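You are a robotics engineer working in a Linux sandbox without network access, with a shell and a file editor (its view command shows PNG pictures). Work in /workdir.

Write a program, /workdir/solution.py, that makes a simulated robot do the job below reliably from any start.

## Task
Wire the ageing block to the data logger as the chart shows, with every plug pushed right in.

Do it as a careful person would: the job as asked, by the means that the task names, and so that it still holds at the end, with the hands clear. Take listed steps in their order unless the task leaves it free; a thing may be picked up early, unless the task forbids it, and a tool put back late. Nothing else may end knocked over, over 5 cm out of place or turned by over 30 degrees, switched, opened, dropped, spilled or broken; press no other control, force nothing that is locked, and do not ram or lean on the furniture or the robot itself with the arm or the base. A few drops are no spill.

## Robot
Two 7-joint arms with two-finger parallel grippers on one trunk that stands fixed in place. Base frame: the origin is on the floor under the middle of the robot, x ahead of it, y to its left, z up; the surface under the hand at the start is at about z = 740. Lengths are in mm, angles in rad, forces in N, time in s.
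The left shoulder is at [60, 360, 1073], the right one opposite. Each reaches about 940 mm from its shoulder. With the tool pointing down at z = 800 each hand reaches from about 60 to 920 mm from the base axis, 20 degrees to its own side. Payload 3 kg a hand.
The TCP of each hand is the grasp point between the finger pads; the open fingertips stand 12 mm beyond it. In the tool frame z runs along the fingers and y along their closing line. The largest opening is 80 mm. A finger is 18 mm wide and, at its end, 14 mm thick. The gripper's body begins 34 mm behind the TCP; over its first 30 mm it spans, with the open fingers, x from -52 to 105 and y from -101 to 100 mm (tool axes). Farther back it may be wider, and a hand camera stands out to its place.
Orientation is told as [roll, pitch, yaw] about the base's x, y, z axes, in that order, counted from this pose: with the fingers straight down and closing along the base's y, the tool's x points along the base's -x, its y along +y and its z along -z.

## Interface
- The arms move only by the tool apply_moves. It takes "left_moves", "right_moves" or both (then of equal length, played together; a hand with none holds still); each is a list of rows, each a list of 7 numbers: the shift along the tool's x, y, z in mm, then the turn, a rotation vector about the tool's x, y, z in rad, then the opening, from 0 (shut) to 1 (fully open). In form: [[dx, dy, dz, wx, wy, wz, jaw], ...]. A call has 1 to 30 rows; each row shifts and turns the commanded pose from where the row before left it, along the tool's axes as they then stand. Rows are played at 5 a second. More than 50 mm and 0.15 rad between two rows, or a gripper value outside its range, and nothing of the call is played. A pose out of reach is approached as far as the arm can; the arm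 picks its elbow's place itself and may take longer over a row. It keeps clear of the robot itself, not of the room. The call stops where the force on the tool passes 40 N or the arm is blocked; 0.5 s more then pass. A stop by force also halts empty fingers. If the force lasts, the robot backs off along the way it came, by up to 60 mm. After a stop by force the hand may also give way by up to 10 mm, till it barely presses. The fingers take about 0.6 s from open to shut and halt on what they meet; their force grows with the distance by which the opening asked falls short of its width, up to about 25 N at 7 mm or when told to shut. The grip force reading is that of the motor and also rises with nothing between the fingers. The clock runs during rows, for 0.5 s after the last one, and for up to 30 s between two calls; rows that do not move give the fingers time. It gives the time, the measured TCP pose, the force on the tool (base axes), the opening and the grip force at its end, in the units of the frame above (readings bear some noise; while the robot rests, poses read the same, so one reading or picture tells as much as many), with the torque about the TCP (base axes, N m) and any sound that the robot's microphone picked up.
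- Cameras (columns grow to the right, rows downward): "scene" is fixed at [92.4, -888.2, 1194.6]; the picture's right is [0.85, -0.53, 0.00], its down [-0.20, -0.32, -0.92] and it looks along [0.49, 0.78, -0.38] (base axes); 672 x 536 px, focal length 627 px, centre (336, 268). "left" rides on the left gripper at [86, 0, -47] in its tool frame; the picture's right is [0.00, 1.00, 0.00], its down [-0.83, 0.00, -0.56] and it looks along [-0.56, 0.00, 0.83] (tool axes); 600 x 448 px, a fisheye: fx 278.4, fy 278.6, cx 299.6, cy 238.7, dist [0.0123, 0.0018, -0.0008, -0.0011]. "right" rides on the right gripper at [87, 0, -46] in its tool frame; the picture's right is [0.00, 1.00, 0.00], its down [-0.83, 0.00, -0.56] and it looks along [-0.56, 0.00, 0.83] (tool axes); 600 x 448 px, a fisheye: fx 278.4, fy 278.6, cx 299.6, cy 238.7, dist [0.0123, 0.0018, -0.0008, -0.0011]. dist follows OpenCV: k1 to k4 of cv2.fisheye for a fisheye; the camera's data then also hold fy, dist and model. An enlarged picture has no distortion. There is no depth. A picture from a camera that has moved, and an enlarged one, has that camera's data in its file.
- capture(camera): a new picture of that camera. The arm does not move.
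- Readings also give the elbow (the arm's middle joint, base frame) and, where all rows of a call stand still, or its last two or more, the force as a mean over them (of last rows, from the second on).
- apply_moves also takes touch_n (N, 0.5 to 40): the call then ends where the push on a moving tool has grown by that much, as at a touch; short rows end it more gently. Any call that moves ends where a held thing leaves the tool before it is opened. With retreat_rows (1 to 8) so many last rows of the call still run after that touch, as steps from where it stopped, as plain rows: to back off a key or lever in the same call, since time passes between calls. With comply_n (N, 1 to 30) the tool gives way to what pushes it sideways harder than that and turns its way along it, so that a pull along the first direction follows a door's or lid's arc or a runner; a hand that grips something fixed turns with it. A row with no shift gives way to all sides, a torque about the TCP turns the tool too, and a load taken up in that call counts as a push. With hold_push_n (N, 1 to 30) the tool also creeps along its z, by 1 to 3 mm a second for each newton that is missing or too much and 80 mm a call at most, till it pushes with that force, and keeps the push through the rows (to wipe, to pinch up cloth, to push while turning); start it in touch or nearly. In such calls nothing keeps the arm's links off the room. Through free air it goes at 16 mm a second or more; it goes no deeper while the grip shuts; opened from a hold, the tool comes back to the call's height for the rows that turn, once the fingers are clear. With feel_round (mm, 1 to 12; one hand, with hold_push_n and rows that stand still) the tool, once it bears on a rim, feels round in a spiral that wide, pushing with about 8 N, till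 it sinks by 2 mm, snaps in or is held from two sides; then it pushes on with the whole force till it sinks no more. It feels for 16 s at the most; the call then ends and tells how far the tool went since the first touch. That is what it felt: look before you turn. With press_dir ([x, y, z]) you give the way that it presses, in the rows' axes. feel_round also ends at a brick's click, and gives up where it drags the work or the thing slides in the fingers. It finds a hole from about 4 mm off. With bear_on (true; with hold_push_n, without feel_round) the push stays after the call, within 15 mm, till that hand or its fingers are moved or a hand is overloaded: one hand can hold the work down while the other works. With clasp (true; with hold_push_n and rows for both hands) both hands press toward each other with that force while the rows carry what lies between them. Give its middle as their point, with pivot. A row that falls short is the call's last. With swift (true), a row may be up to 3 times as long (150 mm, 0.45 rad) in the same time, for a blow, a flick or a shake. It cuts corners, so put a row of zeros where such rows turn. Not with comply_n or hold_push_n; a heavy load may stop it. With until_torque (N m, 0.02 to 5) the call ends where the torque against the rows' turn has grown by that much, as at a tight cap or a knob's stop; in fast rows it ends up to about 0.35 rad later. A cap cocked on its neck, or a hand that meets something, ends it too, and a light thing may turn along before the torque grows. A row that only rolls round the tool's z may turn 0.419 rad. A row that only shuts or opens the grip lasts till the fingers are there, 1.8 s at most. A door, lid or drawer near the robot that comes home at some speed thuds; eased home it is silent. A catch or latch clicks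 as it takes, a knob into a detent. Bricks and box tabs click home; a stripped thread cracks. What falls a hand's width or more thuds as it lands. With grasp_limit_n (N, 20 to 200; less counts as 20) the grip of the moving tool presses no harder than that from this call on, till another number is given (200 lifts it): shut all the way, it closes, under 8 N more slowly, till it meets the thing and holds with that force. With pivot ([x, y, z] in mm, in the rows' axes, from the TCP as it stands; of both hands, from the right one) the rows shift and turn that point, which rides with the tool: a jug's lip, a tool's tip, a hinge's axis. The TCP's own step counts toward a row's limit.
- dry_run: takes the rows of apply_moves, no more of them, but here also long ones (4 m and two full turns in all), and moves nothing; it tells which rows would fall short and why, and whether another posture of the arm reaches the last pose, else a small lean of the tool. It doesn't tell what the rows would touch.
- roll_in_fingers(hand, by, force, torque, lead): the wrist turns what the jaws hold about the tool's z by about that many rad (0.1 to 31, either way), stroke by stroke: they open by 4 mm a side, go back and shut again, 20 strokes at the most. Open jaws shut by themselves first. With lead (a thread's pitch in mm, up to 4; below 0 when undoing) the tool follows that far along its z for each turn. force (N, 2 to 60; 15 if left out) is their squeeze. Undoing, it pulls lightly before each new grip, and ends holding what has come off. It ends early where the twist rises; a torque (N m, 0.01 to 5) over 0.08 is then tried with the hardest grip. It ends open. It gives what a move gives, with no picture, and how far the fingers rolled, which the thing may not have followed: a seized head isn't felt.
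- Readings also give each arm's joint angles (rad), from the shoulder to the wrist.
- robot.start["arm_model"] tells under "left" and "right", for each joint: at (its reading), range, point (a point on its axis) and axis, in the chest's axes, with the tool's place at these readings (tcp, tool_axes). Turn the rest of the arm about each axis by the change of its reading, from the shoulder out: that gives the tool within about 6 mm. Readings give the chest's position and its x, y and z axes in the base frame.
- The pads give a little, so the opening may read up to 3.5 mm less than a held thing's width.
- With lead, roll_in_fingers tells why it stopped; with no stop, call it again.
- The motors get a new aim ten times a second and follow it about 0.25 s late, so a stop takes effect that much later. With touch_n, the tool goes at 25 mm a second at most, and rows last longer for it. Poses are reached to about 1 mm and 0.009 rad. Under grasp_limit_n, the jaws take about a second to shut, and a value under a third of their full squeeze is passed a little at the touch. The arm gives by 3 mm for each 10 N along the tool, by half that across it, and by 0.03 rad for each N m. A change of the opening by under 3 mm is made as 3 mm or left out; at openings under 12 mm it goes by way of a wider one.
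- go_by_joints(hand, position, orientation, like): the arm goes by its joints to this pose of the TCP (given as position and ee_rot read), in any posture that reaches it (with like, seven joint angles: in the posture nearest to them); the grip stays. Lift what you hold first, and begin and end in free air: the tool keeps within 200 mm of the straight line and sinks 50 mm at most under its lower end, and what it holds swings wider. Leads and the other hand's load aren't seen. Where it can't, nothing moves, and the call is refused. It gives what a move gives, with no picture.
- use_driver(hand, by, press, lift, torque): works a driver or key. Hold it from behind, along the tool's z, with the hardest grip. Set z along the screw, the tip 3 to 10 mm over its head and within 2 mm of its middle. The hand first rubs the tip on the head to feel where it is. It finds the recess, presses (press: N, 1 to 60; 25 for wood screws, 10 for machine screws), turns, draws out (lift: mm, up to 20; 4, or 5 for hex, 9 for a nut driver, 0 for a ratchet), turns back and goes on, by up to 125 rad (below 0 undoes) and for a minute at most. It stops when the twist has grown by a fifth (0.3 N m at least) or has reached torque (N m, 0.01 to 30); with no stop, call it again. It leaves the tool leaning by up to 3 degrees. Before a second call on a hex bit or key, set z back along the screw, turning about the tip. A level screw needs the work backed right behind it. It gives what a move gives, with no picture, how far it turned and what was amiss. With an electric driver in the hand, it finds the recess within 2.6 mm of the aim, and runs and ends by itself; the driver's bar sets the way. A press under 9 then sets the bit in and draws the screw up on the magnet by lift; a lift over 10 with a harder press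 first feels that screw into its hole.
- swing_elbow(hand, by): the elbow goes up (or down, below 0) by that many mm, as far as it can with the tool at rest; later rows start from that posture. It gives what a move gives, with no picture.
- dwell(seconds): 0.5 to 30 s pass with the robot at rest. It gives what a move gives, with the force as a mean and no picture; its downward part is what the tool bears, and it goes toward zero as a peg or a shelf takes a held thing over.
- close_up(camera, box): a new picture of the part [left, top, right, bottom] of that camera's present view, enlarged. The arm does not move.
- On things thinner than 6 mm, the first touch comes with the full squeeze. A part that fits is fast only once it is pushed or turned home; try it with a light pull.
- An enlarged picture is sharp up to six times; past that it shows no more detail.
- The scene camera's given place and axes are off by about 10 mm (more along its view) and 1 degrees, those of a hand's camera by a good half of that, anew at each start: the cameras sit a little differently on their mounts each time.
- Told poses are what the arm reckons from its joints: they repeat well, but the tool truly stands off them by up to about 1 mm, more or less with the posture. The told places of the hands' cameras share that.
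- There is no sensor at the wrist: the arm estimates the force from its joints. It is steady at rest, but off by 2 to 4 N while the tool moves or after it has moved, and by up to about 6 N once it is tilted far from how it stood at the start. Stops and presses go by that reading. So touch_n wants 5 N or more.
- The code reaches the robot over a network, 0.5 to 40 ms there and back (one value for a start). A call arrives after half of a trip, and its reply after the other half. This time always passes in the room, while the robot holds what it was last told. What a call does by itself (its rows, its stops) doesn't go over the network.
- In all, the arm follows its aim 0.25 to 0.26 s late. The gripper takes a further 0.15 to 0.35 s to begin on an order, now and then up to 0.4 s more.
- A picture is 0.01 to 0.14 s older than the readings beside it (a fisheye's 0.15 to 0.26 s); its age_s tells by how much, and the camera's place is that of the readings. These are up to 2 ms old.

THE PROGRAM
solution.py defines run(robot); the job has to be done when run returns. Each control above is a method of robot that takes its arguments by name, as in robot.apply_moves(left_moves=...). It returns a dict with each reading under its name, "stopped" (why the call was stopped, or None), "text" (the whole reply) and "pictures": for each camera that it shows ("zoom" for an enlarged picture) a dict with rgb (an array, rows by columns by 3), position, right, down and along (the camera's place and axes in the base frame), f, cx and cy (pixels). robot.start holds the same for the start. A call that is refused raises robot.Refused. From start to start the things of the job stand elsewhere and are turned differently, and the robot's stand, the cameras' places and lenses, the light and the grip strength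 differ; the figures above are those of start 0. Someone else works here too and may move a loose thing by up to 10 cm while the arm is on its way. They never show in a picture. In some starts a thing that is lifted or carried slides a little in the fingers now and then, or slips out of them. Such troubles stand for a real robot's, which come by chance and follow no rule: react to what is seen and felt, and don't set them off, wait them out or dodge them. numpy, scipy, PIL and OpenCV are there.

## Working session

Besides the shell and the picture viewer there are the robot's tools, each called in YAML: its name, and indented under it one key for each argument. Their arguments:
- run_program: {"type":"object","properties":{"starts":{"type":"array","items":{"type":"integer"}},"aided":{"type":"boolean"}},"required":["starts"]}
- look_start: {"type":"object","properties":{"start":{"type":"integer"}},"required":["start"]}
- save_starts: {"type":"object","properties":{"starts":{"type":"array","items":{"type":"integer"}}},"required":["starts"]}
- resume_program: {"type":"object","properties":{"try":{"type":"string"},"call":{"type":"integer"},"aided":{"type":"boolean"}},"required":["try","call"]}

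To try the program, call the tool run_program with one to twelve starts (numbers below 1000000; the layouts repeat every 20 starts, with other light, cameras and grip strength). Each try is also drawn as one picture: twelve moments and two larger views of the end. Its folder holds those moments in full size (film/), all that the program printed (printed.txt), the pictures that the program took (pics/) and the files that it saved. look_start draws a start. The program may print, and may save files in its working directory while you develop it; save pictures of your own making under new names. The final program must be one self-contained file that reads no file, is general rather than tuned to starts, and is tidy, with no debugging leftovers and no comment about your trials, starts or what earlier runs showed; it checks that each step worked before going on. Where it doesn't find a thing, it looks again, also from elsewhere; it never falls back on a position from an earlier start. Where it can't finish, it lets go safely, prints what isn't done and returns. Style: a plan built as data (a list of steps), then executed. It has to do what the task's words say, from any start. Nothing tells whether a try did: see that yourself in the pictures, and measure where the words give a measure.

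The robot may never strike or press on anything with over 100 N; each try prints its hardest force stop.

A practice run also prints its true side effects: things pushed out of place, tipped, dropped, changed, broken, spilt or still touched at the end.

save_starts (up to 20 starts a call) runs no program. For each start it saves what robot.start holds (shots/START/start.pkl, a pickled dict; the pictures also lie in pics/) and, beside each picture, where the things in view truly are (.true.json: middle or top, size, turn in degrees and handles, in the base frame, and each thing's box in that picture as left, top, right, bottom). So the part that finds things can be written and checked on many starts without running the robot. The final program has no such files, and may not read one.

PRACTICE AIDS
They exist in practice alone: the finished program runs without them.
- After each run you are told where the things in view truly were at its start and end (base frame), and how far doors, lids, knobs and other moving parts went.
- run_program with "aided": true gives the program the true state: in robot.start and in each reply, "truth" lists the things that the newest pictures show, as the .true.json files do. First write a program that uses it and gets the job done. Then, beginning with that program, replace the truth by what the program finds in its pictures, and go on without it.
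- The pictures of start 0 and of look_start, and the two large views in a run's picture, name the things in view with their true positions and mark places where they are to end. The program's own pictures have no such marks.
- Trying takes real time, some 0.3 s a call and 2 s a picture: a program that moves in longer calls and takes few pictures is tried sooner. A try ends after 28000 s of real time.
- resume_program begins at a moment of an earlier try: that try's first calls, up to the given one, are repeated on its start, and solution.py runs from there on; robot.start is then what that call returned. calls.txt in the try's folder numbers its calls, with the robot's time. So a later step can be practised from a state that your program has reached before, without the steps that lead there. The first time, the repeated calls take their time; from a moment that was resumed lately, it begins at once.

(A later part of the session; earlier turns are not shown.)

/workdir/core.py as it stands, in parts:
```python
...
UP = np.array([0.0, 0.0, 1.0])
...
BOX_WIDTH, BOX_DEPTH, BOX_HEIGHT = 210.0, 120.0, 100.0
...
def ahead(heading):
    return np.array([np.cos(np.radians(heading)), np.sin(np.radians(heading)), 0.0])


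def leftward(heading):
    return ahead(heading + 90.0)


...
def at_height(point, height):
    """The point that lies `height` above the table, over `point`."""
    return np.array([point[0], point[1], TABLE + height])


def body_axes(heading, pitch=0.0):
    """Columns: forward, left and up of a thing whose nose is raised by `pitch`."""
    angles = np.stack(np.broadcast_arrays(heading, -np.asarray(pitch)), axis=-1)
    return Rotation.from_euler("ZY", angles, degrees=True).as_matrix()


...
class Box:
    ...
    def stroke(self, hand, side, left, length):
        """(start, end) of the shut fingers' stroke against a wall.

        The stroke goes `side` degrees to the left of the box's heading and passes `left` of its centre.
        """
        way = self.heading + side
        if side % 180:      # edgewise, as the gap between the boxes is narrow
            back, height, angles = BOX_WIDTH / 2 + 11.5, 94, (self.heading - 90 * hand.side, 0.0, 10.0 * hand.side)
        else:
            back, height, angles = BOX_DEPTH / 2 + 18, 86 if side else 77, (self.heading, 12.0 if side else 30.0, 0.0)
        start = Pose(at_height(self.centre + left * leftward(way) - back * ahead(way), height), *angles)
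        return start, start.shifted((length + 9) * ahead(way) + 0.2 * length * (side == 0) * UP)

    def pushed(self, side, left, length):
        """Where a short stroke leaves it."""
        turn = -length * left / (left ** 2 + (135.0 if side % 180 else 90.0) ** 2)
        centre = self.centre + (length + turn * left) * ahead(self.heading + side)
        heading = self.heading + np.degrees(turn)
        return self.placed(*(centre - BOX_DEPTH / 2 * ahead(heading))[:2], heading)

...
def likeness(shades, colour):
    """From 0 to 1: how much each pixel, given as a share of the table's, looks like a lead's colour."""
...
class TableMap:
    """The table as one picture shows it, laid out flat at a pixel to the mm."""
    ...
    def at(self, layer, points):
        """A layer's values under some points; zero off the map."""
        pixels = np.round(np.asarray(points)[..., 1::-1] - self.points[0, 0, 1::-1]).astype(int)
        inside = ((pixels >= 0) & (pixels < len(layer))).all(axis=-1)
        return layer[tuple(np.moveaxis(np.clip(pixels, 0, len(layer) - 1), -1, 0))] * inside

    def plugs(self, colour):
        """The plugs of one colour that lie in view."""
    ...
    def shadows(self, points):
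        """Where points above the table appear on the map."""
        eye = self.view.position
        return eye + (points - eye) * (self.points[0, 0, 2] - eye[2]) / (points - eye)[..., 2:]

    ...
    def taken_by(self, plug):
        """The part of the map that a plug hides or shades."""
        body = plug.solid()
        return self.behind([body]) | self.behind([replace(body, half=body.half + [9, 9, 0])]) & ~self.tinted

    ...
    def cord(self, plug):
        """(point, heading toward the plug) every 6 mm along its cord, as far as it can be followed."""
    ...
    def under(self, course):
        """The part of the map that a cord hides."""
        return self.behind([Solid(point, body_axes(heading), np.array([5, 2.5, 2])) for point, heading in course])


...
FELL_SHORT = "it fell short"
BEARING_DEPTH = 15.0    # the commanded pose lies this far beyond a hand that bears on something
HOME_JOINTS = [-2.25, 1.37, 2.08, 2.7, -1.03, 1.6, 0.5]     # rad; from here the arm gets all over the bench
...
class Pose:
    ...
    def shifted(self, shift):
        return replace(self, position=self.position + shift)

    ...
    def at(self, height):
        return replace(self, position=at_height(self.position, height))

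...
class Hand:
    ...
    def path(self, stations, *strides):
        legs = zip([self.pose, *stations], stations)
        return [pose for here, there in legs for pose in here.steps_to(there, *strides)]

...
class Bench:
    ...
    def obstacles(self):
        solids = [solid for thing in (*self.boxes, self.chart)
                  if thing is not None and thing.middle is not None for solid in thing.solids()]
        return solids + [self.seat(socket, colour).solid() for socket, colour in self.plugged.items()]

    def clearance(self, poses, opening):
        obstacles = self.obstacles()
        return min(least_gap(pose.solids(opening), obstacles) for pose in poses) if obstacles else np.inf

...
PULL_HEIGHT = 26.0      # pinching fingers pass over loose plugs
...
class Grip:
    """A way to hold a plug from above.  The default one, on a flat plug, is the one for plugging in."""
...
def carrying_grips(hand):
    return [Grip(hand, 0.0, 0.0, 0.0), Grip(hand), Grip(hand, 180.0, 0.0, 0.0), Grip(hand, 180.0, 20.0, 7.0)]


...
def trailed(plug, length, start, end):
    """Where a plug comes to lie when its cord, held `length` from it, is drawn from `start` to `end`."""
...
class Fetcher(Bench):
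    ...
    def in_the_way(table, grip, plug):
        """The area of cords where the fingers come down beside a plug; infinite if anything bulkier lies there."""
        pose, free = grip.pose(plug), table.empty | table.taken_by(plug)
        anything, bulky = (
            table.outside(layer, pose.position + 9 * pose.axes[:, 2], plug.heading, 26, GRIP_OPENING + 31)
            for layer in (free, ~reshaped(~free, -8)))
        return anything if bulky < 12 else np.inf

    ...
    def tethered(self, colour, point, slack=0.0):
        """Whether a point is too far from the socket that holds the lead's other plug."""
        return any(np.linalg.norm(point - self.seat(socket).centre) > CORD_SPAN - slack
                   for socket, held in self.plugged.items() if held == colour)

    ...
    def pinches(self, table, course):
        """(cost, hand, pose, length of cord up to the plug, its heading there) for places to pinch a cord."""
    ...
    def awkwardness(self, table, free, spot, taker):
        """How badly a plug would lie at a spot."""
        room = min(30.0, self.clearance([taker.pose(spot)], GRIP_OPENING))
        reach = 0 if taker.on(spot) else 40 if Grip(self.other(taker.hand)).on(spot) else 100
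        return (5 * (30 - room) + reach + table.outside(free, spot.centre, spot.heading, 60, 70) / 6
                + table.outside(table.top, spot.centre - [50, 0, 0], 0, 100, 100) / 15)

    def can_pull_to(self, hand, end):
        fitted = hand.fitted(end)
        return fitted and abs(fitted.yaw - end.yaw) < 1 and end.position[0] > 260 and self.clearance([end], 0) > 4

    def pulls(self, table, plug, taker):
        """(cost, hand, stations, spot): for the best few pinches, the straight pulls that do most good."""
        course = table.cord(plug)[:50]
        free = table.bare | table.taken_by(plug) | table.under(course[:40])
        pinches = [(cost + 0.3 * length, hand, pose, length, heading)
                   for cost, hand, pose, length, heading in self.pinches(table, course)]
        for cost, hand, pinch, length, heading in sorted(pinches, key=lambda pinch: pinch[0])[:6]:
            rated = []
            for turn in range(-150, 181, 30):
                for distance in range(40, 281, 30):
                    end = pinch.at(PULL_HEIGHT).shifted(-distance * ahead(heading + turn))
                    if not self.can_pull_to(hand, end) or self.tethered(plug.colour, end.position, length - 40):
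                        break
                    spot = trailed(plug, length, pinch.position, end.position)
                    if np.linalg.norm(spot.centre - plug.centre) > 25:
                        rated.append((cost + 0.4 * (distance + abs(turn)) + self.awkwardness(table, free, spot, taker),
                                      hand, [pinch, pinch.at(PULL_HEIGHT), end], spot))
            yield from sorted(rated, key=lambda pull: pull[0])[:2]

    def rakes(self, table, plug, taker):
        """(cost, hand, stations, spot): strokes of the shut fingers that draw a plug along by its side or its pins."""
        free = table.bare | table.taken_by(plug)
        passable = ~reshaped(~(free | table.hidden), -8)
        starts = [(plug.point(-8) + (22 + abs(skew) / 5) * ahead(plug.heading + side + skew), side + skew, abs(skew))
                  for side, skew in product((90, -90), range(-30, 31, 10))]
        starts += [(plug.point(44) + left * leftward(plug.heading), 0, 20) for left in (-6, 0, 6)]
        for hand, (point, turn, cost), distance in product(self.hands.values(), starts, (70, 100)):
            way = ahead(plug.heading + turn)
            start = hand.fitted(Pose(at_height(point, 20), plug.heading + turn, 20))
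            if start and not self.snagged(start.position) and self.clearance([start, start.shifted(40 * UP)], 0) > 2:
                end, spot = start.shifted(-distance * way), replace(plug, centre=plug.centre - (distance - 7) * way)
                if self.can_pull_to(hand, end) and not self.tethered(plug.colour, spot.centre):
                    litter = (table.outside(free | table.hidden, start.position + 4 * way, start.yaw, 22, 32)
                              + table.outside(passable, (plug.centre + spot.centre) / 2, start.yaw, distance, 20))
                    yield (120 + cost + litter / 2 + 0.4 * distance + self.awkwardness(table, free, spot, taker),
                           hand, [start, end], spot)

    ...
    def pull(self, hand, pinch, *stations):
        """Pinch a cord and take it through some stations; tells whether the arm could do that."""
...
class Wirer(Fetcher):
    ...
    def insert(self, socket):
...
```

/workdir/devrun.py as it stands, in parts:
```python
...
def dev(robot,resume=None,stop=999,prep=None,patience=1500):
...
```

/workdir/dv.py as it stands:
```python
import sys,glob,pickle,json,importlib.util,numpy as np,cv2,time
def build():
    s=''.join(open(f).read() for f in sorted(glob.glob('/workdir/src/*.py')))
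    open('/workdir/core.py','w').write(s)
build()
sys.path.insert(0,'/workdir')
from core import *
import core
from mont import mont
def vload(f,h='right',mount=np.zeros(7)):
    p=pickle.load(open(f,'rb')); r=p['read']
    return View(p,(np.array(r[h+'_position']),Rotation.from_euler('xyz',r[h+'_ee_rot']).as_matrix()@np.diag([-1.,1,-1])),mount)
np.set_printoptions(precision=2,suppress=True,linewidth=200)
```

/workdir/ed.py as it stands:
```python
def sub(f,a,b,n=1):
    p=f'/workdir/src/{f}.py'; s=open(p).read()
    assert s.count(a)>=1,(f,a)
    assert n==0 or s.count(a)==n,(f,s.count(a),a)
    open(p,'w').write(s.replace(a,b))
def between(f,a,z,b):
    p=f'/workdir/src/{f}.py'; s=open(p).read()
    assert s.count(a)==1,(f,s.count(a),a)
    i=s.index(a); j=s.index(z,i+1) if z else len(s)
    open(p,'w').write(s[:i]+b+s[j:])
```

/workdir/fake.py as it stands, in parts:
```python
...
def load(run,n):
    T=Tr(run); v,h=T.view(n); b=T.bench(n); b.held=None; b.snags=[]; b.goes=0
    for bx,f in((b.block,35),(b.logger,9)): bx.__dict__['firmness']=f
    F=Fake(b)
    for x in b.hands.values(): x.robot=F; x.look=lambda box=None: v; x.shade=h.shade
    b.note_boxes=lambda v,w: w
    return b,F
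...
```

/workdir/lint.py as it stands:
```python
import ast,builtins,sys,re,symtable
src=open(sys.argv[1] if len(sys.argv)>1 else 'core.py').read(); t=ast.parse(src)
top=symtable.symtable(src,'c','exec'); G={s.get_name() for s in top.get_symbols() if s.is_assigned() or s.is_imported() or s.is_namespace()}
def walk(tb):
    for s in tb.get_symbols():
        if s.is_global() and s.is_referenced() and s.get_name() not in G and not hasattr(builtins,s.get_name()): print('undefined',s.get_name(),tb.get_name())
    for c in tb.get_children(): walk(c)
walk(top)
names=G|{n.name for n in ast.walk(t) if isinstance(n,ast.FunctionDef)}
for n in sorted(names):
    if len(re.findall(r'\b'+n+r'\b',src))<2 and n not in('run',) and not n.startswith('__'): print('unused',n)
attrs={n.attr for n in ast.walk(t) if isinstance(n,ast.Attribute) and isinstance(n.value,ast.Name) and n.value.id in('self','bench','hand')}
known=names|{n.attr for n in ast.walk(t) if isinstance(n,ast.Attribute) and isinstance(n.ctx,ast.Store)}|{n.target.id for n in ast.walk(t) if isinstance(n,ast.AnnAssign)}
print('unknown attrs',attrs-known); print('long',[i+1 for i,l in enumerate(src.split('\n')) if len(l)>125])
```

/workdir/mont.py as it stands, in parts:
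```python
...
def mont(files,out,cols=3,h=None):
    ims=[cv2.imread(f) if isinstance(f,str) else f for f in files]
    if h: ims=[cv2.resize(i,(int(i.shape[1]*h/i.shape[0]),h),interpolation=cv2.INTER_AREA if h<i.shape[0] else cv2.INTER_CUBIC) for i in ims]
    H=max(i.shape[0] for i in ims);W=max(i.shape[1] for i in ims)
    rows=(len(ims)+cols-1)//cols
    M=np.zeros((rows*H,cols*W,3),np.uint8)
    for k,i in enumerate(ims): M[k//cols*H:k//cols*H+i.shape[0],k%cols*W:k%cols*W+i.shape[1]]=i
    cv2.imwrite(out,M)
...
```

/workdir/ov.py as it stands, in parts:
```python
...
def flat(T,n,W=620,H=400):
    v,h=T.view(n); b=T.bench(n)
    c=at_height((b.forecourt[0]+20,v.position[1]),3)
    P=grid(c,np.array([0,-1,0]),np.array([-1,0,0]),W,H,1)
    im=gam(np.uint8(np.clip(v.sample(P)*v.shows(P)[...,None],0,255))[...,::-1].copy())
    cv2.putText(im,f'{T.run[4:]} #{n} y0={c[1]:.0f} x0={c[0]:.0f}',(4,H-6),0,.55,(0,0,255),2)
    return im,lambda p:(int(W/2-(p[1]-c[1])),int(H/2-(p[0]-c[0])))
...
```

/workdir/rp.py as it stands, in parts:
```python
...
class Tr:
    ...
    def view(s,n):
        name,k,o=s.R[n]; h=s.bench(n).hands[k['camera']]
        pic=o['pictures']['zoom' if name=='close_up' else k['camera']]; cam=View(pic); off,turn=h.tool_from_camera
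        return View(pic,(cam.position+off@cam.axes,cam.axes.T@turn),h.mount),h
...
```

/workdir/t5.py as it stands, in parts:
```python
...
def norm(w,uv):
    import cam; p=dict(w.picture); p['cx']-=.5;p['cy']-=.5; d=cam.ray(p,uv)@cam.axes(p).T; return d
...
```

View /workdir/v/m.png

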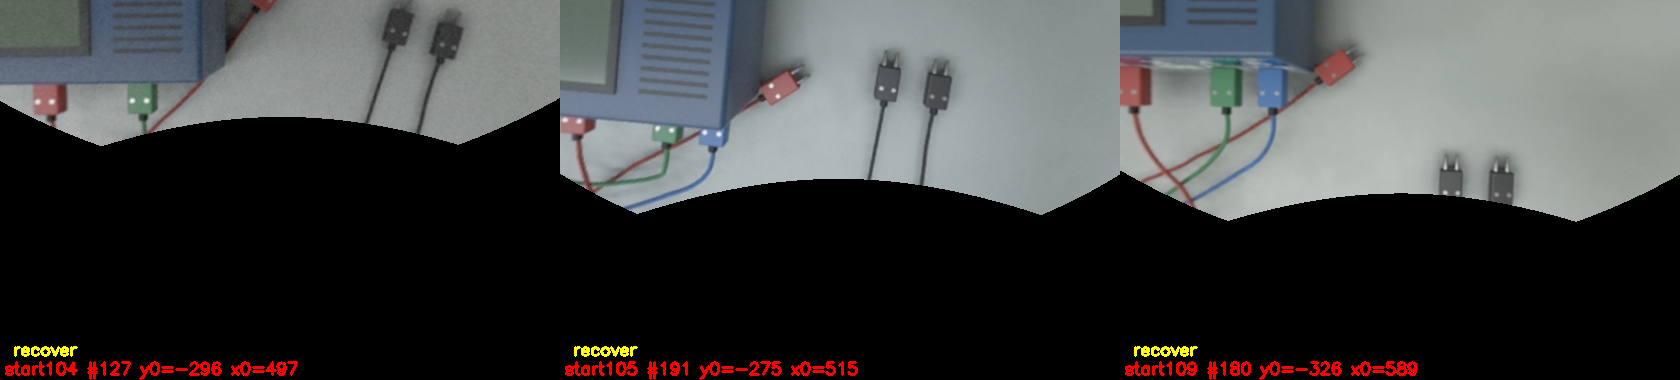

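```bash
cd /workdir && cat rp.py && cat > t49.py <<'E'
from ov import *
ims=[]
for run,k,n in (('045_start104',7,127),('045_start105',9,191),('045_start109',9,180)):
    T=Tr(run); b=pickle.load(open(f'runs/{run}/state_{k}.pkl','rb'))[1]
    def table(n):
        v,h=T.view(n); hand=b.hands[h] if isinstance(h,str) else h
        return TableMap(v,hand.shade,b.obstacles(),380)
    t=table(n); plugs=t.plugs('red'); t2=table(n+3); p=plugs[0]
    print(run,p.centre,p.heading,'logger',b.logger.middle,b.logger.heading,b.plugged)
    loc=(p.centre-b.logger.middle)@body_axes(b.logger.heading); print(' local',loc,p.heading-b.logger.heading)
    for hand in b.hands.values():
        print('  ',hand.name,[(g.about,g.lean,bool(g.on(p)),round(b.clearance([g.pose(p)],GRIP_OPENING),1),b.in_the_way(t,g,p)) for g in carrying_grips(hand)])
    course=t2.cord(p)[:50]; print('  course',len(course))
    pin=list(b.pinches(t2,course)); print('  pinches',[(round(c),h.name[0],l) for c,h,_,l,_ in pin])
    taker=Grip(b.hands['left'])
    print('  pulls',len(list(b.pulls(t2,p,taker))),'rakes',len(list(b.rakes(t2,p,taker))))
    im,px=flat(T,n+3,560,480)
    for q,_ in course: cv2.circle(im,px(q),1,(0,255,255),-1)
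    for c,h,pose,l,_ in pin: cv2.circle(im,px(pose.position),4,(255,0,255),1)
    ims.append(im)
mont(ims,'v/m.png',3)
E
python t49.py
```

```text
from dv import *
class Tr:
    def __init__(s,run):
        s.run=run; f=open(f'/workdir/runs/{run}/rec.pkl','rb'); R=[]
        while 1:
            try: R.append(pickle.load(f))
            except Exception: break
        st=sorted((pickle.load(open(p,'rb')) for p in glob.glob(f'/workdir/runs/{run}/state_*.pkl')),key=lambda x:x[0])
        s.states=st; s.off=0
        l=next(l for l in open(f'/workdir/runs/{run}/log.txt') if l.startswith('#')); s.off=int(l.split()[0][1:])-1
        s.R={i+s.off:r for i,r in enumerate(R)}
    def bench(s,n): return [b for k,b in s.states if k<=n][-1] if s.states[0][0]<=n else s.states[0][1]
    def view(s,n):
        name,k,o=s.R[n]; h=s.bench(n).hands[k['camera']]
        pic=o['pictures']['zoom' if name=='close_up' else k['camera']]; cam=View(pic); off,turn=h.tool_from_camera
        return View(pic,(cam.position+off@cam.axes,cam.axes.T@turn),h.mount),h
    def truth(s,n,name=''): return [t for t in s.R[n][2].get('truth',[]) if name in t['name']]
    def pics(s): return [n for n,r in s.R.items() if r[0] in('capture','close_up')]
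def bgr(v): return np.ascontiguousarray(v.rgb[...,::-1])
def draw(im,v,plug,col=(0,255,255),z=1):
    C=Solid(plug.centre,plug.axes,PLUG_HALF).corners()
    for i in range(8):
        for b in(1,2,4):
            if i&b==0: cv2.line(im,*[tuple(np.int32((v.project(C[j])+.5)*z*16-8)) for j in(i,i|b)],col,1,cv2.LINE_AA,4)
def tplug(t):
    p=Plug(t['name'].split()[0],np.array(t['centre']),wrap(t['yaw']+90),t['tilt']-90.); p.centre=p.point(-4); return p
def gam(im,g=.7): return np.uint8(255*(im/255)**g)
045_start104 [ 693.31 -284.6   746.5 ] -38.884717618103025 logger [ 617.7  -137.05  785.  ] 0.7932287330691026 {'C': 'green', '4': 'green', '2': 'red'}
 local [  73.55 -148.59  -38.5 ] -39.677946351172125
   left [(0.0, 0.0, False, -31.4, inf), (0.0, 20.0, False, -56.2, inf), (180.0, 0.0, False, -28.9, inf), (180.0, 20.0, False, -8.0, 32)]
   right [(0.0, 0.0, True, -31.4, inf), (0.0, 20.0, True, -56.2, inf), (180.0, 0.0, True, -28.9, inf), (180.0, 20.0, True, -8.0, 32)]
  course 5
  pinches []
  pulls 0 rakes 0
045_start105 [ 618.9  -215.91  746.5 ] -57.6756407103762 logger [616.87 -91.96 785.  ] -3.807789779510228 {'C': 'green', '4': 'green', 'D': 'blue', '5': 'blue', '2': 'red'}
 local [  10.25 -123.54  -38.5 ] -53.86785093086597
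   left [(0.0, 0.0, False, -46.8, inf), (0.0, 20.0, True, -56.2, inf), (180.0, 0.0, False, -46.8, inf), (180.0, 20.0, False, -42.3, inf)]
   right [(0.0, 0.0, True, -46.8, inf), (0.0, 20.0, True, -56.2, inf), (180.0, 0.0, True, -46.8, inf), (180.0, 20.0, True, -42.3, inf)]
  course 2
  pinches []
  pulls 0 rakes 0
045_start109 [ 710.57 -261.52  746.5 ] -53.646830632922786 logger [ 705.71 -137.09  785.  ] -0.057220699766756096 {'C': 'green', '4': 'green', 'D': 'blue', '5': 'blue', '2': 'red'}
 local [   4.98 -124.42  -38.5 ] -53.58960993315603
   left [(0.0, 0.0, False, -46.8, inf), (0.0, 20.0, False, -56.2, inf), (180.0, 0.0, False, -46.8, inf), (180.0, 20.0, False, -41.8, inf)]
   right [(0.0, 0.0, True, -46.8, inf), (0.0, 20.0, True, -56.2, inf), (180.0, 0.0, True, -46.8, inf), (180.0, 20.0, True, -41.8, inf)]
  course 2
  pinches []
  pulls 0 rakes 0
```

View /workdir/v/m.png

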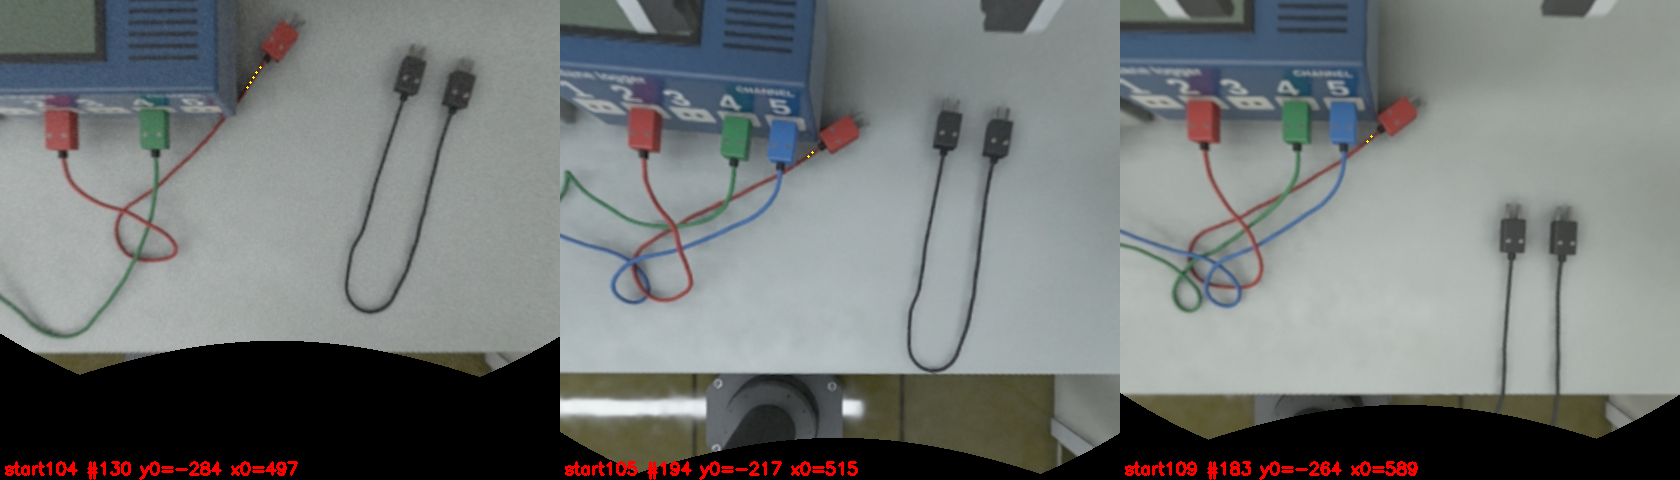

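```bash
cd /workdir && python - <<'E'
from ed import *
between('d_leads','    def cord(self, plug):','    def under(self, course):','''    def cord(self, plug):
        """(point, heading toward the plug) every 6 mm along its cord, as far as it can be followed.

        Where something hides the cord, it is taken to run straight on for a while.
        """
        image = cv2.blur(likeness(self.flat, plug.colour) * self.top, (3, 3))
        point, heading, course, seen, lost = self.shadows(plug.point(-26)), plug.heading, [], 0, 0.0
        turns, steps = np.arange(-40, 41, 4), np.arange(3, 19, 3)[:, None]
        weights = np.linspace(1.5, 0.5, 6) / 6
        while len(course) < 75 and lost < 4:
            ways = np.array([ahead(heading + turn) for turn in turns])
            evidence, hidden = (self.at(layer, point - steps * ways[:, None]) @ weights for layer in (image, self.hidden))
            best = np.argmax(evidence + 0.3 * hidden * (np.abs(turns) < 2) - 0.002 * np.abs(turns))
            point, heading = point - 6 * ways[best], heading + turns[best]
            course.append((at_height(point, 2.0), heading))
            if evidence[best] < 0.2:
                lost += 0.25 if hidden[best] > 0.3 else 1.0
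            else:
                seen, lost = len(course), 0.0
        return course[:seen]

''')
E
python t49.py
```

```text
045_start104 [ 693.31 -284.6   746.5 ] -38.884717618103025 logger [ 617.7  -137.05  785.  ] 0.7932287330691026 {'C': 'green', '4': 'green', '2': 'red'}
 local [  73.55 -148.59  -38.5 ] -39.677946351172125
   left [(0.0, 0.0, False, -31.4, inf), (0.0, 20.0, False, -56.2, inf), (180.0, 0.0, False, -28.9, inf), (180.0, 20.0, False, -8.0, 32)]
   right [(0.0, 0.0, True, -31.4, inf), (0.0, 20.0, True, -56.2, inf), (180.0, 0.0, True, -28.9, inf), (180.0, 20.0, True, -8.0, 32)]
  course 50
  pinches [(149, 'l', 182), (149, 'r', 182), (133, 'l', 194), (133, 'r', 194), (157, 'l', 206), (157, 'r', 206), (305, 'l', 218), (305, 'r', 218), (456, 'l', 230), (456, 'r', 230), (424, 'l', 242), (424, 'r', 242), (8, 'l', 254), (8, 'r', 254), (64, 'l', 266), (64, 'r', 266), (120, 'l', 278), (120, 'r', 278), (305, 'l', 290), (305, 'r', 290), (161, 'l', 302), (89, 'r', 302), (64, 'l', 314), (169, 'r', 314), (248, 'l', 326), (248, 'r', 326)]
  pulls 9 rakes 0
045_start105 [ 618.9  -215.91  746.5 ] -57.6756407103762 logger [616.87 -91.96 785.  ] -3.807789779510228 {'C': 'green', '4': 'green', 'D': 'blue', '5': 'blue', '2': 'red'}
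 local [  10.25 -123.54  -38.5 ] -53.86785093086597
   left [(0.0, 0.0, False, -46.8, inf), (0.0, 20.0, True, -56.2, inf), (180.0, 0.0, False, -46.8, inf), (180.0, 20.0, False, -42.3, inf)]
   right [(0.0, 0.0, True, -46.8, inf), (0.0, 20.0, True, -56.2, inf), (180.0, 0.0, True, -46.8, inf), (180.0, 20.0, True, -42.3, inf)]
  course 50
  pinches [(205, 'l', 146), (205, 'r', 146), (317, 'l', 158), (317, 'r', 158), (281, 'l', 170), (281, 'r', 170), (417, 'l', 182), (417, 'r', 182), (736, 'l', 194), (736, 'r', 194), (648, 'l', 206), (648, 'r', 206), (472, 'l', 218), (472, 'r', 218), (304, 'l', 230), (304, 'r', 230), (600, 'l', 242), (600, 'r', 242), (576, 'l', 254), (576, 'r', 254), (264, 'l', 266), (264, 'r', 266), (304, 'l', 278), (304, 'r', 278), (32, 'l', 290), (32, 'r', 290), (0, 'l', 302), (0, 'r', 302), (0, 'l', 314), (0, 'r', 314), (176, 'l', 326), (176, 'r', 326)]
  pulls 0 rakes 0
045_start109 [ 710.57 -261.52  746.5 ] -53.646830632922786 logger [ 705.71 -137.09  785.  ] -0.057220699766756096 {'C': 'green', '4': 'green', 'D': 'blue', '5': 'blue', '2': 'red'}
 local [   4.98 -124.42  -38.5 ] -53.58960993315603
   left [(0.0, 0.0, False, -46.8, inf), (0.0, 20.0, False, -56.2, inf), (180.0, 0.0, False, -46.8, inf), (180.0, 20.0, False, -41.8, inf)]
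   right [(0.0, 0.0, True, -46.8, inf), (0.0, 20.0, True, -56.2, inf), (180.0, 0.0, True, -46.8, inf), (180.0, 20.0, True, -41.8, inf)]
  course 36
  pinches [(149, 'l', 122), (149, 'r', 122), (93, 'l', 146), (93, 'r', 146), (181, 'l', 158), (181, 'r', 158), (225, 'l', 170), (225, 'r', 170), (489, 'l', 182), (489, 'r', 182), (585, 'l', 194), (585, 'r', 194), (217, 'l', 206), (217, 'r', 206), (152, 'l', 218), (169, 'r', 218), (184, 'l', 230), (184, 'r', 230), (400, 'l', 242), (400, 'r', 242)]
  pulls 12 rakes 0
```

View /workdir/v/m.png

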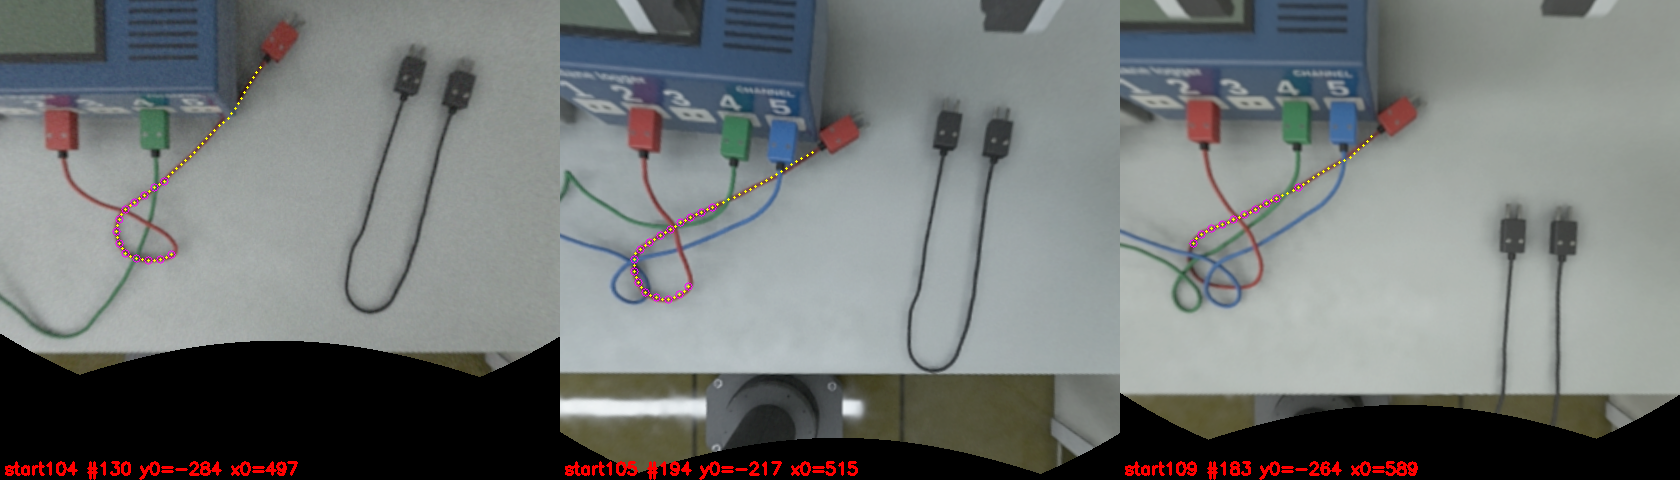

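```bash
cd /workdir && for s in 100 103 105 109 117 118; do echo "--- $s"; grep -n -B3 -A1 "passed its limit\|fell short" runs/045_start$s/log.txt | grep -v "^--" | sed 's/stopped in row/STOP/; s/(.*hand): the force on the tool passed its limit//' | cut -c1-170; done | head -120
```

```text
--- 100
235-#202 offer/sight capture left
236-#203 insert/offer l 15 [550.9, 6.3, 794.3] [0, -21, 2] F [-3.9, 1.1, 0.2] w 21.1  
237-#204 press/feel_for_hole l 2 [569.2, 5.9, 794.5] [0, -20, 2] F [-4.6, 1.2, 1.1] w 21.1 STOP 2 (left hand): it sank and bears again, or is held from two sides; the com
238:#205 press/push_home l 2 [573.8, 6.2, 794.2] [0, -20, 2] F [-4.8, 2.0, 2.8] w 21.1 STOP 2  at 40 N (the readings are from after the stop); the commanded pose is now t
239-#206 press/let_go l 2 [573.8, 6.2, 794.2] [0, -20, 2] F [-0.6, 0.5, 1.7] w 21.1  
--- 103
169-#145 hold_logger/bear_down l 8 [685.9, -97.1, 852.7] [0, 0, -179] F [-7.3, 6.5, 26.9] w 80.0  
170-#146 press/feel_for_hole r 2 [593.3, -199.1, 792.3] [0, -19, -14] F [-1.2, -2.8, 3.6] w 21.0 STOP 2 (right hand): it sank and bears again, or is held from two sides; 
171-#147 press/push_home r 2 [595.9, -199.8, 792.4] [0, -18, -14] F [-23.8, -3.8, 5.8] w 21.0  
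172:#148 press/push_home r 2 [601.8, -202.5, 792.1] [0, -19, -14] F [-0.1, -3.2, 4.8] w 21.0 STOP 2  at 40 N (the readings are from after the stop); the commanded pose is
173-#149 press/sticks r 5 [587.8, -198.3, 791.0] [0, -19, -14] F [-0.7, -1.3, 1.2] w 21.0  
--- 105
144-#123 offer/sight capture left
145-#124 insert/offer l 15 [585.8, 115.9, 794.5] [0, -21, -3] F [-0.6, -0.2, -1.5] w 20.9  
146-#125 press/feel_for_hole l 2 [602.4, 116.4, 794.6] [0, -21, -3] F [-0.1, 0.9, -2.9] w 20.9 STOP 2 (left hand): it sank and bears again, or is held from two sides; the
147:#126 press/push_home l 2 [607.6, 115.9, 794.7] [0, -20, -3] F [-1.1, 0.2, -2.4] w 20.9 STOP 2  at 40 N (the readings are from after the stop); the commanded pose is n
148-#127 press/let_go l 2 [607.6, 115.9, 794.7] [0, -20, -3] F [-1.1, 0.2, -1.8] w 20.9  
334-#282 press/feel_for_hole r 2 [584.3, -86.4, 792.7] [1, -21, -6] F [-2.5, 1.7, 2.5] w 20.9 STOP 2 (right hand): it sank and bears again, or is held from two sides; the
335-#283 press/push_home r 2 [585.3, -86.3, 793.2] [0, -20, -6] F [-30.2, -2.7, 6.3] w 20.9  
336-#284 press/push_home r 2 [588.7, -86.2, 793.1] [0, -20, -6] F [-37.3, -3.3, 8.4] w 20.9  
337:#285 press/push_home r 2 [590.6, -86.3, 793.3] [0, -20, -6] F [-1.7, 1.0, 4.8] w 20.9 STOP 2  at 44 N (the readings are from after the stop); the commanded pose is no
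338-#286 press/sticks r 5 [575.2, -85.1, 791.9] [0, -20, -6] F [-1.2, 0.4, -1.6] w 20.9  
339-#287 offer/press r 2 [559.3, -83.8, 792.0] [0, -20, -6] F [-2.7, 1.3, -1.2] w 20.9  
340-#288 offer/press l 20 [372.5, 469.0, 1035.0] [0, 0, 0] F [0.4, 0.8, -0.8] w 79.6  
341:!! connect black 3: the left arm stopped: it fell short
342-  > recover
373-#316 press/feel_for_hole r 2 [587.1, -88.3, 792.2] [0, -21, -4] F [-2.3, -0.3, 1.9] w 20.9 STOP 2 (right hand): it sank and bears again, or is held from two sides; th
374-#317 press/push_home r 2 [589.9, -88.2, 792.7] [0, -20, -4] F [-23.8, -3.3, 5.4] w 20.9  
375-#318 press/push_home r 2 [590.4, -88.1, 793.0] [0, -20, -4] F [-39.4, -7.3, 8.2] w 20.9  
376:#319 press/push_home r 2 [590.7, -88.0, 793.1] [0, -19, -4] F [-4.6, -0.6, 3.2] w 20.9 STOP 1  at 40 N (the readings are from after the stop); the commanded pose is n
377-#320 press/sticks r 6 [576.9, -86.9, 791.7] [0, -20, -4] F [-1.9, 1.7, -0.1] w 20.9  
464-#399 insert/offer l 15 [583.3, 76.3, 794.6] [0, -21, -3] F [-1.7, 1.4, -0.6] w 20.9  
465-#400 press/feel_for_hole l 2 [598.2, 76.2, 793.2] [0, -20, -2] F [0.1, 3.0, -1.8] w 20.9 STOP 2 (left hand): it sank and bears again, or is held from two sides; the c
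466-#401 press/push_home l 2 [599.4, 76.0, 793.7] [0, -19, -2] F [-26.2, 10.5, 3.5] w 20.9  
467:#402 press/push_home l 2 [602.5, 75.0, 793.4] [0, -18, -2] F [-2.6, 3.5, 0.7] w 20.9 STOP 2  at 40 N (the readings are from after the stop); the commanded pose is now
468-#403 press/sticks l 5 [588.6, 75.7, 792.3] [0, -18, -2] F [1.8, -0.1, -3.4] w 20.9  
--- 109
59-#49 insert/offer l 15 [646.4, 82.9, 795.2] [0, -21, 6] F [-1.7, 0.7, -0.1] w 21.1  
60-#50 press/feel_for_hole l 2 [660.0, 85.1, 793.1] [0, -19, 6] F [-2.2, -1.8, 2.0] w 21.1 STOP 2 (left hand): it sank and bears again, or is held from two sides; the com
61-#51 press/push_home l 2 [661.4, 85.1, 793.2] [0, -19, 7] F [-29.0, 4.7, 5.6] w 21.1  
62:#52 press/push_home l 2 [667.7, 86.0, 793.7] [0, -19, 7] F [-3.2, 2.5, 0.7] w 21.1 STOP 2  at 40 N (the readings are from after the stop); the commanded pose is now th
63-#53 press/let_go l 2 [667.7, 86.0, 793.7] [0, -19, 6] F [-1.1, 1.7, 0.9] w 21.1  
99-  > stroke right 0 0 32 from [ 736.5 -138.2] 1.38 room [41.4 44.8 -8.6 -9.8]
100-#82 make_room/nudge r 3 [658.4, -140.3, 904.7] [0, -30, 2] F [-1.2, 2.4, -0.8] w 0.0  
101-#83 make_room/nudge r 9 [659.1, -140.4, 816.8] [0, -30, 1] F [-0.6, 0.0, 2.1] w 0.0  
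102:#84 make_room/nudge r 11 [673.5, -138.1, 818.1] [0, -29, 1] F [-0.9, 2.1, 0.0] w 0.6 STOP 7  at 40 N (the readings are from after the stop); the commanded pose is now
103-#85 make_room/nudge r 6 [669.5, -138.1, 904.5] [0, -29, 1] F [0.7, 2.6, 0.0] w 0.0  
132-#110 insert/offer l 15 [651.6, 43.1, 794.8] [0, -21, 6] F [-1.9, 1.4, -0.8] w 21.1  
133-#111 press/feel_for_hole l 2 [661.3, 44.9, 793.1] [0, -19, 7] F [0.1, 1.0, -1.1] w 21.1 STOP 2 (left hand): it sank and bears again, or is held from two sides; the co
134-#112 press/push_home l 2 [664.5, 45.0, 793.0] [0, -19, 7] F [-20.0, 5.6, 3.5] w 21.1  
135:#113 press/push_home l 2 [665.7, 44.7, 792.6] [0, -18, 7] F [-2.9, 3.5, 3.1] w 21.1 STOP 2  at 42 N (the readings are from after the stop); the commanded pose is now 
136-#114 press/sticks l 5 [650.6, 43.2, 792.0] [0, -18, 7] F [-0.7, 0.3, -0.1] w 21.1  
--- 117
468-  > stroke right 90 45 64 from [755.7 -89.7] 0.56 room [71.3 72.7 46.2  6.2]
469-#404 restore_logger/nudge r 16 [713.2, -207.5, 904.7] [-10, 0, 90] F [-1.8, 0.9, 1.6] w 0.0  
470-#405 restore_logger/nudge r 8 [711.8, -206.3, 833.8] [-10, 0, 91] F [-1.3, 1.7, 2.9] w 0.0  
471:#406 restore_logger/nudge r 11 [712.3, -197.3, 834.9] [-10, 0, 90] F [-2.8, 0.9, 1.4] w 3.6 STOP 7  at 40 N (the readings are from after the stop); the commanded pose
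472-#407 restore_logger/nudge r 5 [712.4, -201.3, 904.3] [-10, 0, 90] F [-1.7, 0.9, 1.5] w 0.0  
478-  > stroke right 90 30 56 from [757.  -84.8] -0.47 room [66.5 68.6 40.3  0.3]
479-#412 restore_logger/nudge r 16 [726.1, -201.1, 905.5] [-10, 0, 90] F [-3.0, 1.1, 1.3] w 0.0  
480-#413 restore_logger/nudge r 8 [725.7, -201.5, 833.3] [-10, 0, 89] F [-0.5, 1.2, 3.2] w 0.0  
481:#414 restore_logger/nudge r 11 [726.9, -193.6, 834.0] [-10, 0, 90] F [-1.6, -1.4, -0.1] w 0.0 STOP 6  at 40 N (the readings are from after the stop); the commanded po
482-#415 restore_logger/nudge r 5 [726.9, -198.5, 905.1] [-10, 0, 90] F [-0.8, 1.0, 0.4] w 0.0  
488-  > stroke right 90 30 52 from [757.3 -81.1] -0.99 room [64.3 66.8 36.2 -3.8]
489-#420 restore_logger/nudge r 17 [725.6, -196.8, 905.8] [-10, 0, 89] F [-2.5, 1.9, 0.0] w 0.0  
490-#421 restore_logger/nudge r 8 [725.1, -197.0, 834.1] [-10, 0, 89] F [-1.4, 2.1, 1.0] w 0.0  
491:#422 restore_logger/nudge r 11 [726.6, -180.2, 833.8] [-10, 1, 89] F [-1.8, 1.1, 1.9] w 9.8 STOP 9  at 40 N (the readings are from after the stop); the commanded pose
492-#423 restore_logger/nudge r 5 [726.5, -184.5, 904.6] [-10, 1, 89] F [-1.8, 0.3, -1.5] w 0.0  
498-  > stroke right 90 15 36 from [759.6 -68.2] -2.39 room [ 56.9  60.4  22.1 -13.9]
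499-#428 restore_logger/nudge r 17 [739.5, -184.8, 905.1] [-10, 0, 88] F [-3.4, 2.6, 1.3] w 0.0  
500-#429 restore_logger/nudge r 8 [739.7, -183.2, 834.6] [-10, 0, 88] F [-2.4, 2.0, 3.1] w 0.0  
501:#430 restore_logger/nudge r 11 [741.0, -179.5, 834.9] [-10, 0, 88] F [-1.8, 0.5, 0.0] w 0.0 STOP 6  at 40 N (the readings are from after the stop); the commanded pose
502-#431 restore_logger/nudge r 5 [741.6, -183.2, 905.1] [-10, 0, 88] F [-3.0, 2.2, 0.2] w 0.0  
--- 118
227-#194 hold_logger/bear_down r 8 [587.6, -141.8, 855.1] [0, 40, -48] F [-3.6, -0.5, 27.4] w 80.0  
228-#195 press/feel_for_hole l 2 [492.1, -122.0, 793.6] [0, -20, 12] F [0.5, -3.2, -0.4] w 21.0 STOP 2 (left hand): it sank and bears again, or is held from two sides; th
229-#196 press/push_home l 2 [493.9, -121.9, 793.8] [0, -19, 12] F [-18.9, 0.2, 1.6] w 21.0  
230:#197 press/push_home l 2 [498.2, -121.0, 793.7] [0, -19, 12] F [-0.4, 1.0, 2.5] w 21.0 STOP 2  at 40 N (the readings are from after the stop); the commanded pose is n
231-#198 press/let_go l 2 [498.2, -121.0, 793.7] [0, -19, 12] F [0.2, 0.6, 2.1] w 21.0  
```

```bash
cd /workdir && cat > t50.py <<'E'
import glob,sys,re
for d in sorted(x for a in sys.argv[1:] for x in glob.glob(f'runs/{a}*')):
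    L=open(d+'/log.txt').read().split('\n')
    for i,l in enumerate(L):
        if l.startswith('  > stroke'):
            m=[x for x in L[i+1:i+9] if '/nudge ' in x][:3]
            if len(m)<3: print(d,l,m); continue
            p=[[float(v) for v in re.search(r'\[([^\]]*)\]',x).group(1).split(',')] for x in m]
            w=l.split()
            print(w[3].rjust(4),d[5:],w[2],w[4],w[5],'went',round(((p[2][0]-p[1][0])**2+(p[2][1]-p[1][1])**2)**.5),'STOP' if 'limit' in m[2] else m[2].split(' F ')[1].split(' w')[0],m[2].split(' w ')[1][:4])
E
python t50.py 045 | sort -n
```

```text
 -90 045_start101 right -30 60 went 34 [-1.2, 14.1, 2.2] 0.0 
 -90 045_start101 right -45 36 went 31 [-1.5, 18.3, 0.9] 0.0 
 -90 045_start115 right -30 8 went 8 [-4.4, 13.8, -1.4] 0.0 
 -90 045_start115 right -45 12 went 12 [-6.0, 15.3, -1.6] 0.0 
 -90 045_start115 right -45 40 went 33 [-3.4, 14.3, -1.4] 0.0 
 -90 045_start115 right -45 44 went 32 [-5.0, 16.3, -2.3] 0.0 
 -90 045_start117 right -45 36 went 37 [-4.4, 15.5, -3.5] 0.0 
 -90 045_start117 right -45 40 went 34 [-4.3, 14.9, -4.1] 0.0 
   0 045_start102 right -20 28 went 34 [-10.4, -1.5, -3.3] 0.0 
   0 045_start109 right 0 16 went 21 [-12.9, 1.6, -0.7] 0.0 
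   0 045_start109 right 0 32 went 15 STOP 0.6 
  90 045_start101 right 30 60 went 31 [-0.8, -17.8, 3.3] 0.0 
  90 045_start115 right 0 36 went 31 [-2.2, -15.2, 1.3] 0.0 
  90 045_start115 right 0 64 went 33 [-2.4, -9.2, 1.4] 0.0 
  90 045_start117 right 15 36 went 4 STOP 0.0 
  90 045_start117 right 30 52 went 17 STOP 9.8 
  90 045_start117 right 30 56 went 8 STOP 0.0 
  90 045_start117 right 45 64 went 9 STOP 3.6 
 180 045_start100 right -60 16 went 20 [17.8, 7.7, 10.1] 0.0 
 180 045_start100 right -60 48 went 37 [15.8, 4.2, 6.5] 0.0 
 180 045_start102 right -60 4 went 10 [14.4, 4.7, 1.2] 0.0 
 180 045_start103 right -80 36 went 36 [15.6, 1.1, 9.2] 0.0 
 180 045_start104 right -60 4 went 9 [14.5, 5.8, 0.8] 0.0 
 180 045_start104 right -80 20 went 23 [17.8, 4.8, 5.8] 0.0 
 180 045_start107 right -60 12 went 15 [18.3, 4.7, 3.0] 0.0 
 180 045_start118 right -80 12 went 16 [15.4, 10.5, 5.8] 0.0 
 180 045_start118 right -80 44 went 36 [15.6, 9.5, 9.3] 0.0 
```

```bash
cd /workdir && python - <<'E'
from ed import *
between('g_fetch','    def pulls(self, table, plug, taker):','    def rakes(self','''    def pulls(self, table, plug, taker):
        """(cost, hand, stations, spot): for the best few pinches, the straight pulls that do most good."""
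        course = table.cord(plug)[:50]
        free = table.bare | table.taken_by(plug) | table.under(course[:40])

        def rated(cost, hand, pinch, length, heading):
            for turn in range(-150, 181, 30):
                for distance in range(40, 281, 30):
                    end = pinch.at(PULL_HEIGHT).shifted(-distance * ahead(heading + turn))
                    if not self.can_pull_to(hand, end) or self.tethered(plug.colour, end.position, length - 40):
                        break
                    spot = trailed(plug, length, pinch.position, end.position)
                    if np.linalg.norm(spot.centre - plug.centre) > 25:
                        effort = cost + 0.3 * length + 0.4 * (distance + abs(turn))
                        yield (effort + self.awkwardness(table, free, spot, taker),
                               hand, [pinch, pinch.at(PULL_HEIGHT), end], spot)

        pinches = sorted(self.pinches(table, course), key=lambda pinch: pinch[0] + 0.3 * pinch[3])
        best = (sorted(rated(*pinch), key=lambda pull: pull[0])[:2] for pinch in pinches)
        return [pull for pulls in islice(filter(None, best), 8) for pull in pulls]

''')
sub('e_hand','BEARING_DEPTH = 15.0    # the commanded pose lies this far beyond a hand that bears on something','BEARING_DEPTH = 9.0     # the commanded pose lies about this far beyond a hand that bears on something')
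sub('b_boxes','''            back, height, angles = BOX_WIDTH / 2 + 11.5, 94, (self.heading - 90 * hand.side, 0.0, 10.0 * hand.side)
''','''            margin, lean = (13.5, -12.0) if side * hand.side < 0 else (11.5, 0.0)
            back, height, angles = BOX_WIDTH / 2 + margin, 94, (self.heading - 90 * hand.side, lean, 10.0 * hand.side)
''')
E
cat >> t49.py <<'E'
E
sed -i 's/^    im,px=flat/    for c,h,st,spot in sorted(b.pulls(t2,p,taker),key=lambda x:x[0])[:3]: print("   ",round(c),h.name,st[0].position[:2],st[2].position[:2],spot.centre[:2],round(spot.heading),round(b.clearance([taker.pose(spot)],GRIP_OPENING)))\n    im,px=flat/' t49.py; python t49.py | grep -v "pinches\|left \[(\|right \[("; python lint.py; python t35.py
```

```text
045_start104 [ 693.31 -284.6   746.5 ] -38.884717618103025 logger [ 617.7  -137.05  785.  ] 0.7932287330691026 {'C': 'green', '4': 'green', '2': 'red'}
 local [  73.55 -148.59  -38.5 ] -39.677946351172125
  course 50
  pulls 15 rakes 0
    464 left [ 549.17 -158.62] [405.36  45.88] [ 526.29 -105.82] -51 10
    464 right [ 549.17 -158.62] [405.36  45.88] [ 526.29 -105.82] -51 10
    477 left [ 549.17 -158.62] [ 389.8  -172.89] [ 577.18 -223.  ] -18 -9
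045_start105 [ 618.9  -215.91  746.5 ] -57.6756407103762 logger [616.87 -91.96 785.  ] -3.807789779510228 {'C': 'green', '4': 'green', 'D': 'blue', '5': 'blue', '2': 'red'}
 local [  10.25 -123.54  -38.5 ] -53.86785093086597
  course 50
  pulls 16 rakes 0
    373 left [548.06 -89.04] [ 347.59 -179.66] [ 493.06 -168.2 ] 0 48
    373 right [548.06 -89.04] [ 347.59 -179.66] [ 493.06 -168.2 ] 0 48
    377 left [548.06 -89.04] [359.   -70.25] [ 496.07 -120.4 ] -23 44
045_start109 [ 710.57 -261.52  746.5 ] -53.646830632922786 logger [ 705.71 -137.09  785.  ] -0.057220699766756096 {'C': 'green', '4': 'green', 'D': 'blue', '5': 'blue', '2': 'red'}
 local [   4.98 -124.42  -38.5 ] -53.58960993315603
  course 36
  pulls 16 rakes 0
    259 left [ 631.11 -140.97] [ 412.17 -119.32] [ 552.3  -160.25] -18 80
    259 right [ 631.11 -140.97] [ 412.17 -119.32] [ 552.3  -160.25] -18 80
    261 left [ 631.11 -140.97] [ 430.68 -231.69] [ 575.85 -216.75] 2 60
unknown attrs set()
long []
9 2 F0/28(D:27,-5) G0/32(1:51,1) R45/8 - !rest => 50
15 8 G-45/32 F-60/32(D:35,-0) R45/24 G45/8 R45/8 G45/16 G15/32 G-45/20(E:76,-0) R45/32 R45/32 H0/32 => 22
17 0 F40/32(D:27,-3) F60/8(E:33,2) - !1 => 33
17 2 G-45/32(D:28,0) F60/32 F60/16(E:44,-2) Gl-45/32(1:69,-1) R45/32 H40/24 Rl30/16 => 37
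17 3 F40/32 F20/8(D:31,-3) -(E:35,3) - !1 => 35
17 6 F40/32(D:32,-8) -(E:32,4) - !1 => 32
17 8 G-45/32 F40/32 F-20/12(D:40,-4) Gl-45/32 G-45/16(1:75,-5) H40/32 R45/32 => 40
180 2.0555555555555554 fails 4
```

```bash
cd /workdir && python - <<'E'
from ed import *
between('b_boxes','        way = self.heading + side\n','    def pushed(self','''        way, reach = self.heading + side, (BOX_WIDTH if side % 180 else BOX_DEPTH) / 2
        if side == 0 or side == 90 and hand.side < 0:   # tips first
            margin, height, angles = 18, 77, (way, 30.0, 0.0)
        elif side == 180:                               # hooked over the far edge
            margin, height, angles = 18, 86, (self.heading, 12.0, 0.0)
        else:                                           # upright, as the gap between the boxes is narrow
            margin, height, angles = 11.5, 94, (self.heading - 90 * hand.side, 0.0, 10.0 * hand.side)
        start = Pose(at_height(self.centre + left * leftward(way) - (reach + margin) * ahead(way), height), *angles)
        return start, start.shifted((length + 9) * ahead(way) + 0.2 * length * (height < 80) * UP)

''')
sub('b_boxes','''        if side == 0 or side == 90 and hand.side < 0:   # tips first
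''','''        tips_first = side == 0 or side == 90 and hand.side < 0
        if tips_first:
''')
sub('b_boxes','(height < 80)','tips_first')
sub('b_boxes','elif side == 180:                               #','elif side == 180:   #')
sub('b_boxes','else:                                           # upright','else:               # upright')
E
python -c "import dv"; python lint.py; python t35.py; grep -n "checkpoint 14" runs/045_start117/log.txt
cat > solution.py <<'E'
import sys; sys.path.insert(0,'/workdir')
from devrun import dev
def run(robot): dev(robot,resume=('045_start117',14),stop=15)
E
```

```text
unknown attrs set()
long []
11 0 G-45/32(2:29,-14) F-80/32 G-45/12(1:45,-4) - => 45
11 2 G-45/32(2:23,-9) G-45/32 F-80/20(1:51,-7) - !rest => 51
11 3 G-45/32(2:31,-18) G-45/24 F-80/20(1:50,-5) - !rest => 50
11 7 G-45/32 F-80/32 G-45/16(1:46,-1) - !rest => 49
15 8 G-45/32 F-60/32(D:35,-0) R45/24 G45/8 R45/8 G45/16 G15/32 G-45/20(E:76,-0) R-30/32 R-15/32 => 36
17 8 G-45/32 F40/32 F-20/12(D:40,-4) Gl-45/32 G-45/16(1:75,-5) H40/32 R-45/32 => 37
180 2.0944444444444446 fails 3
461:== checkpoint 14 call 399
```

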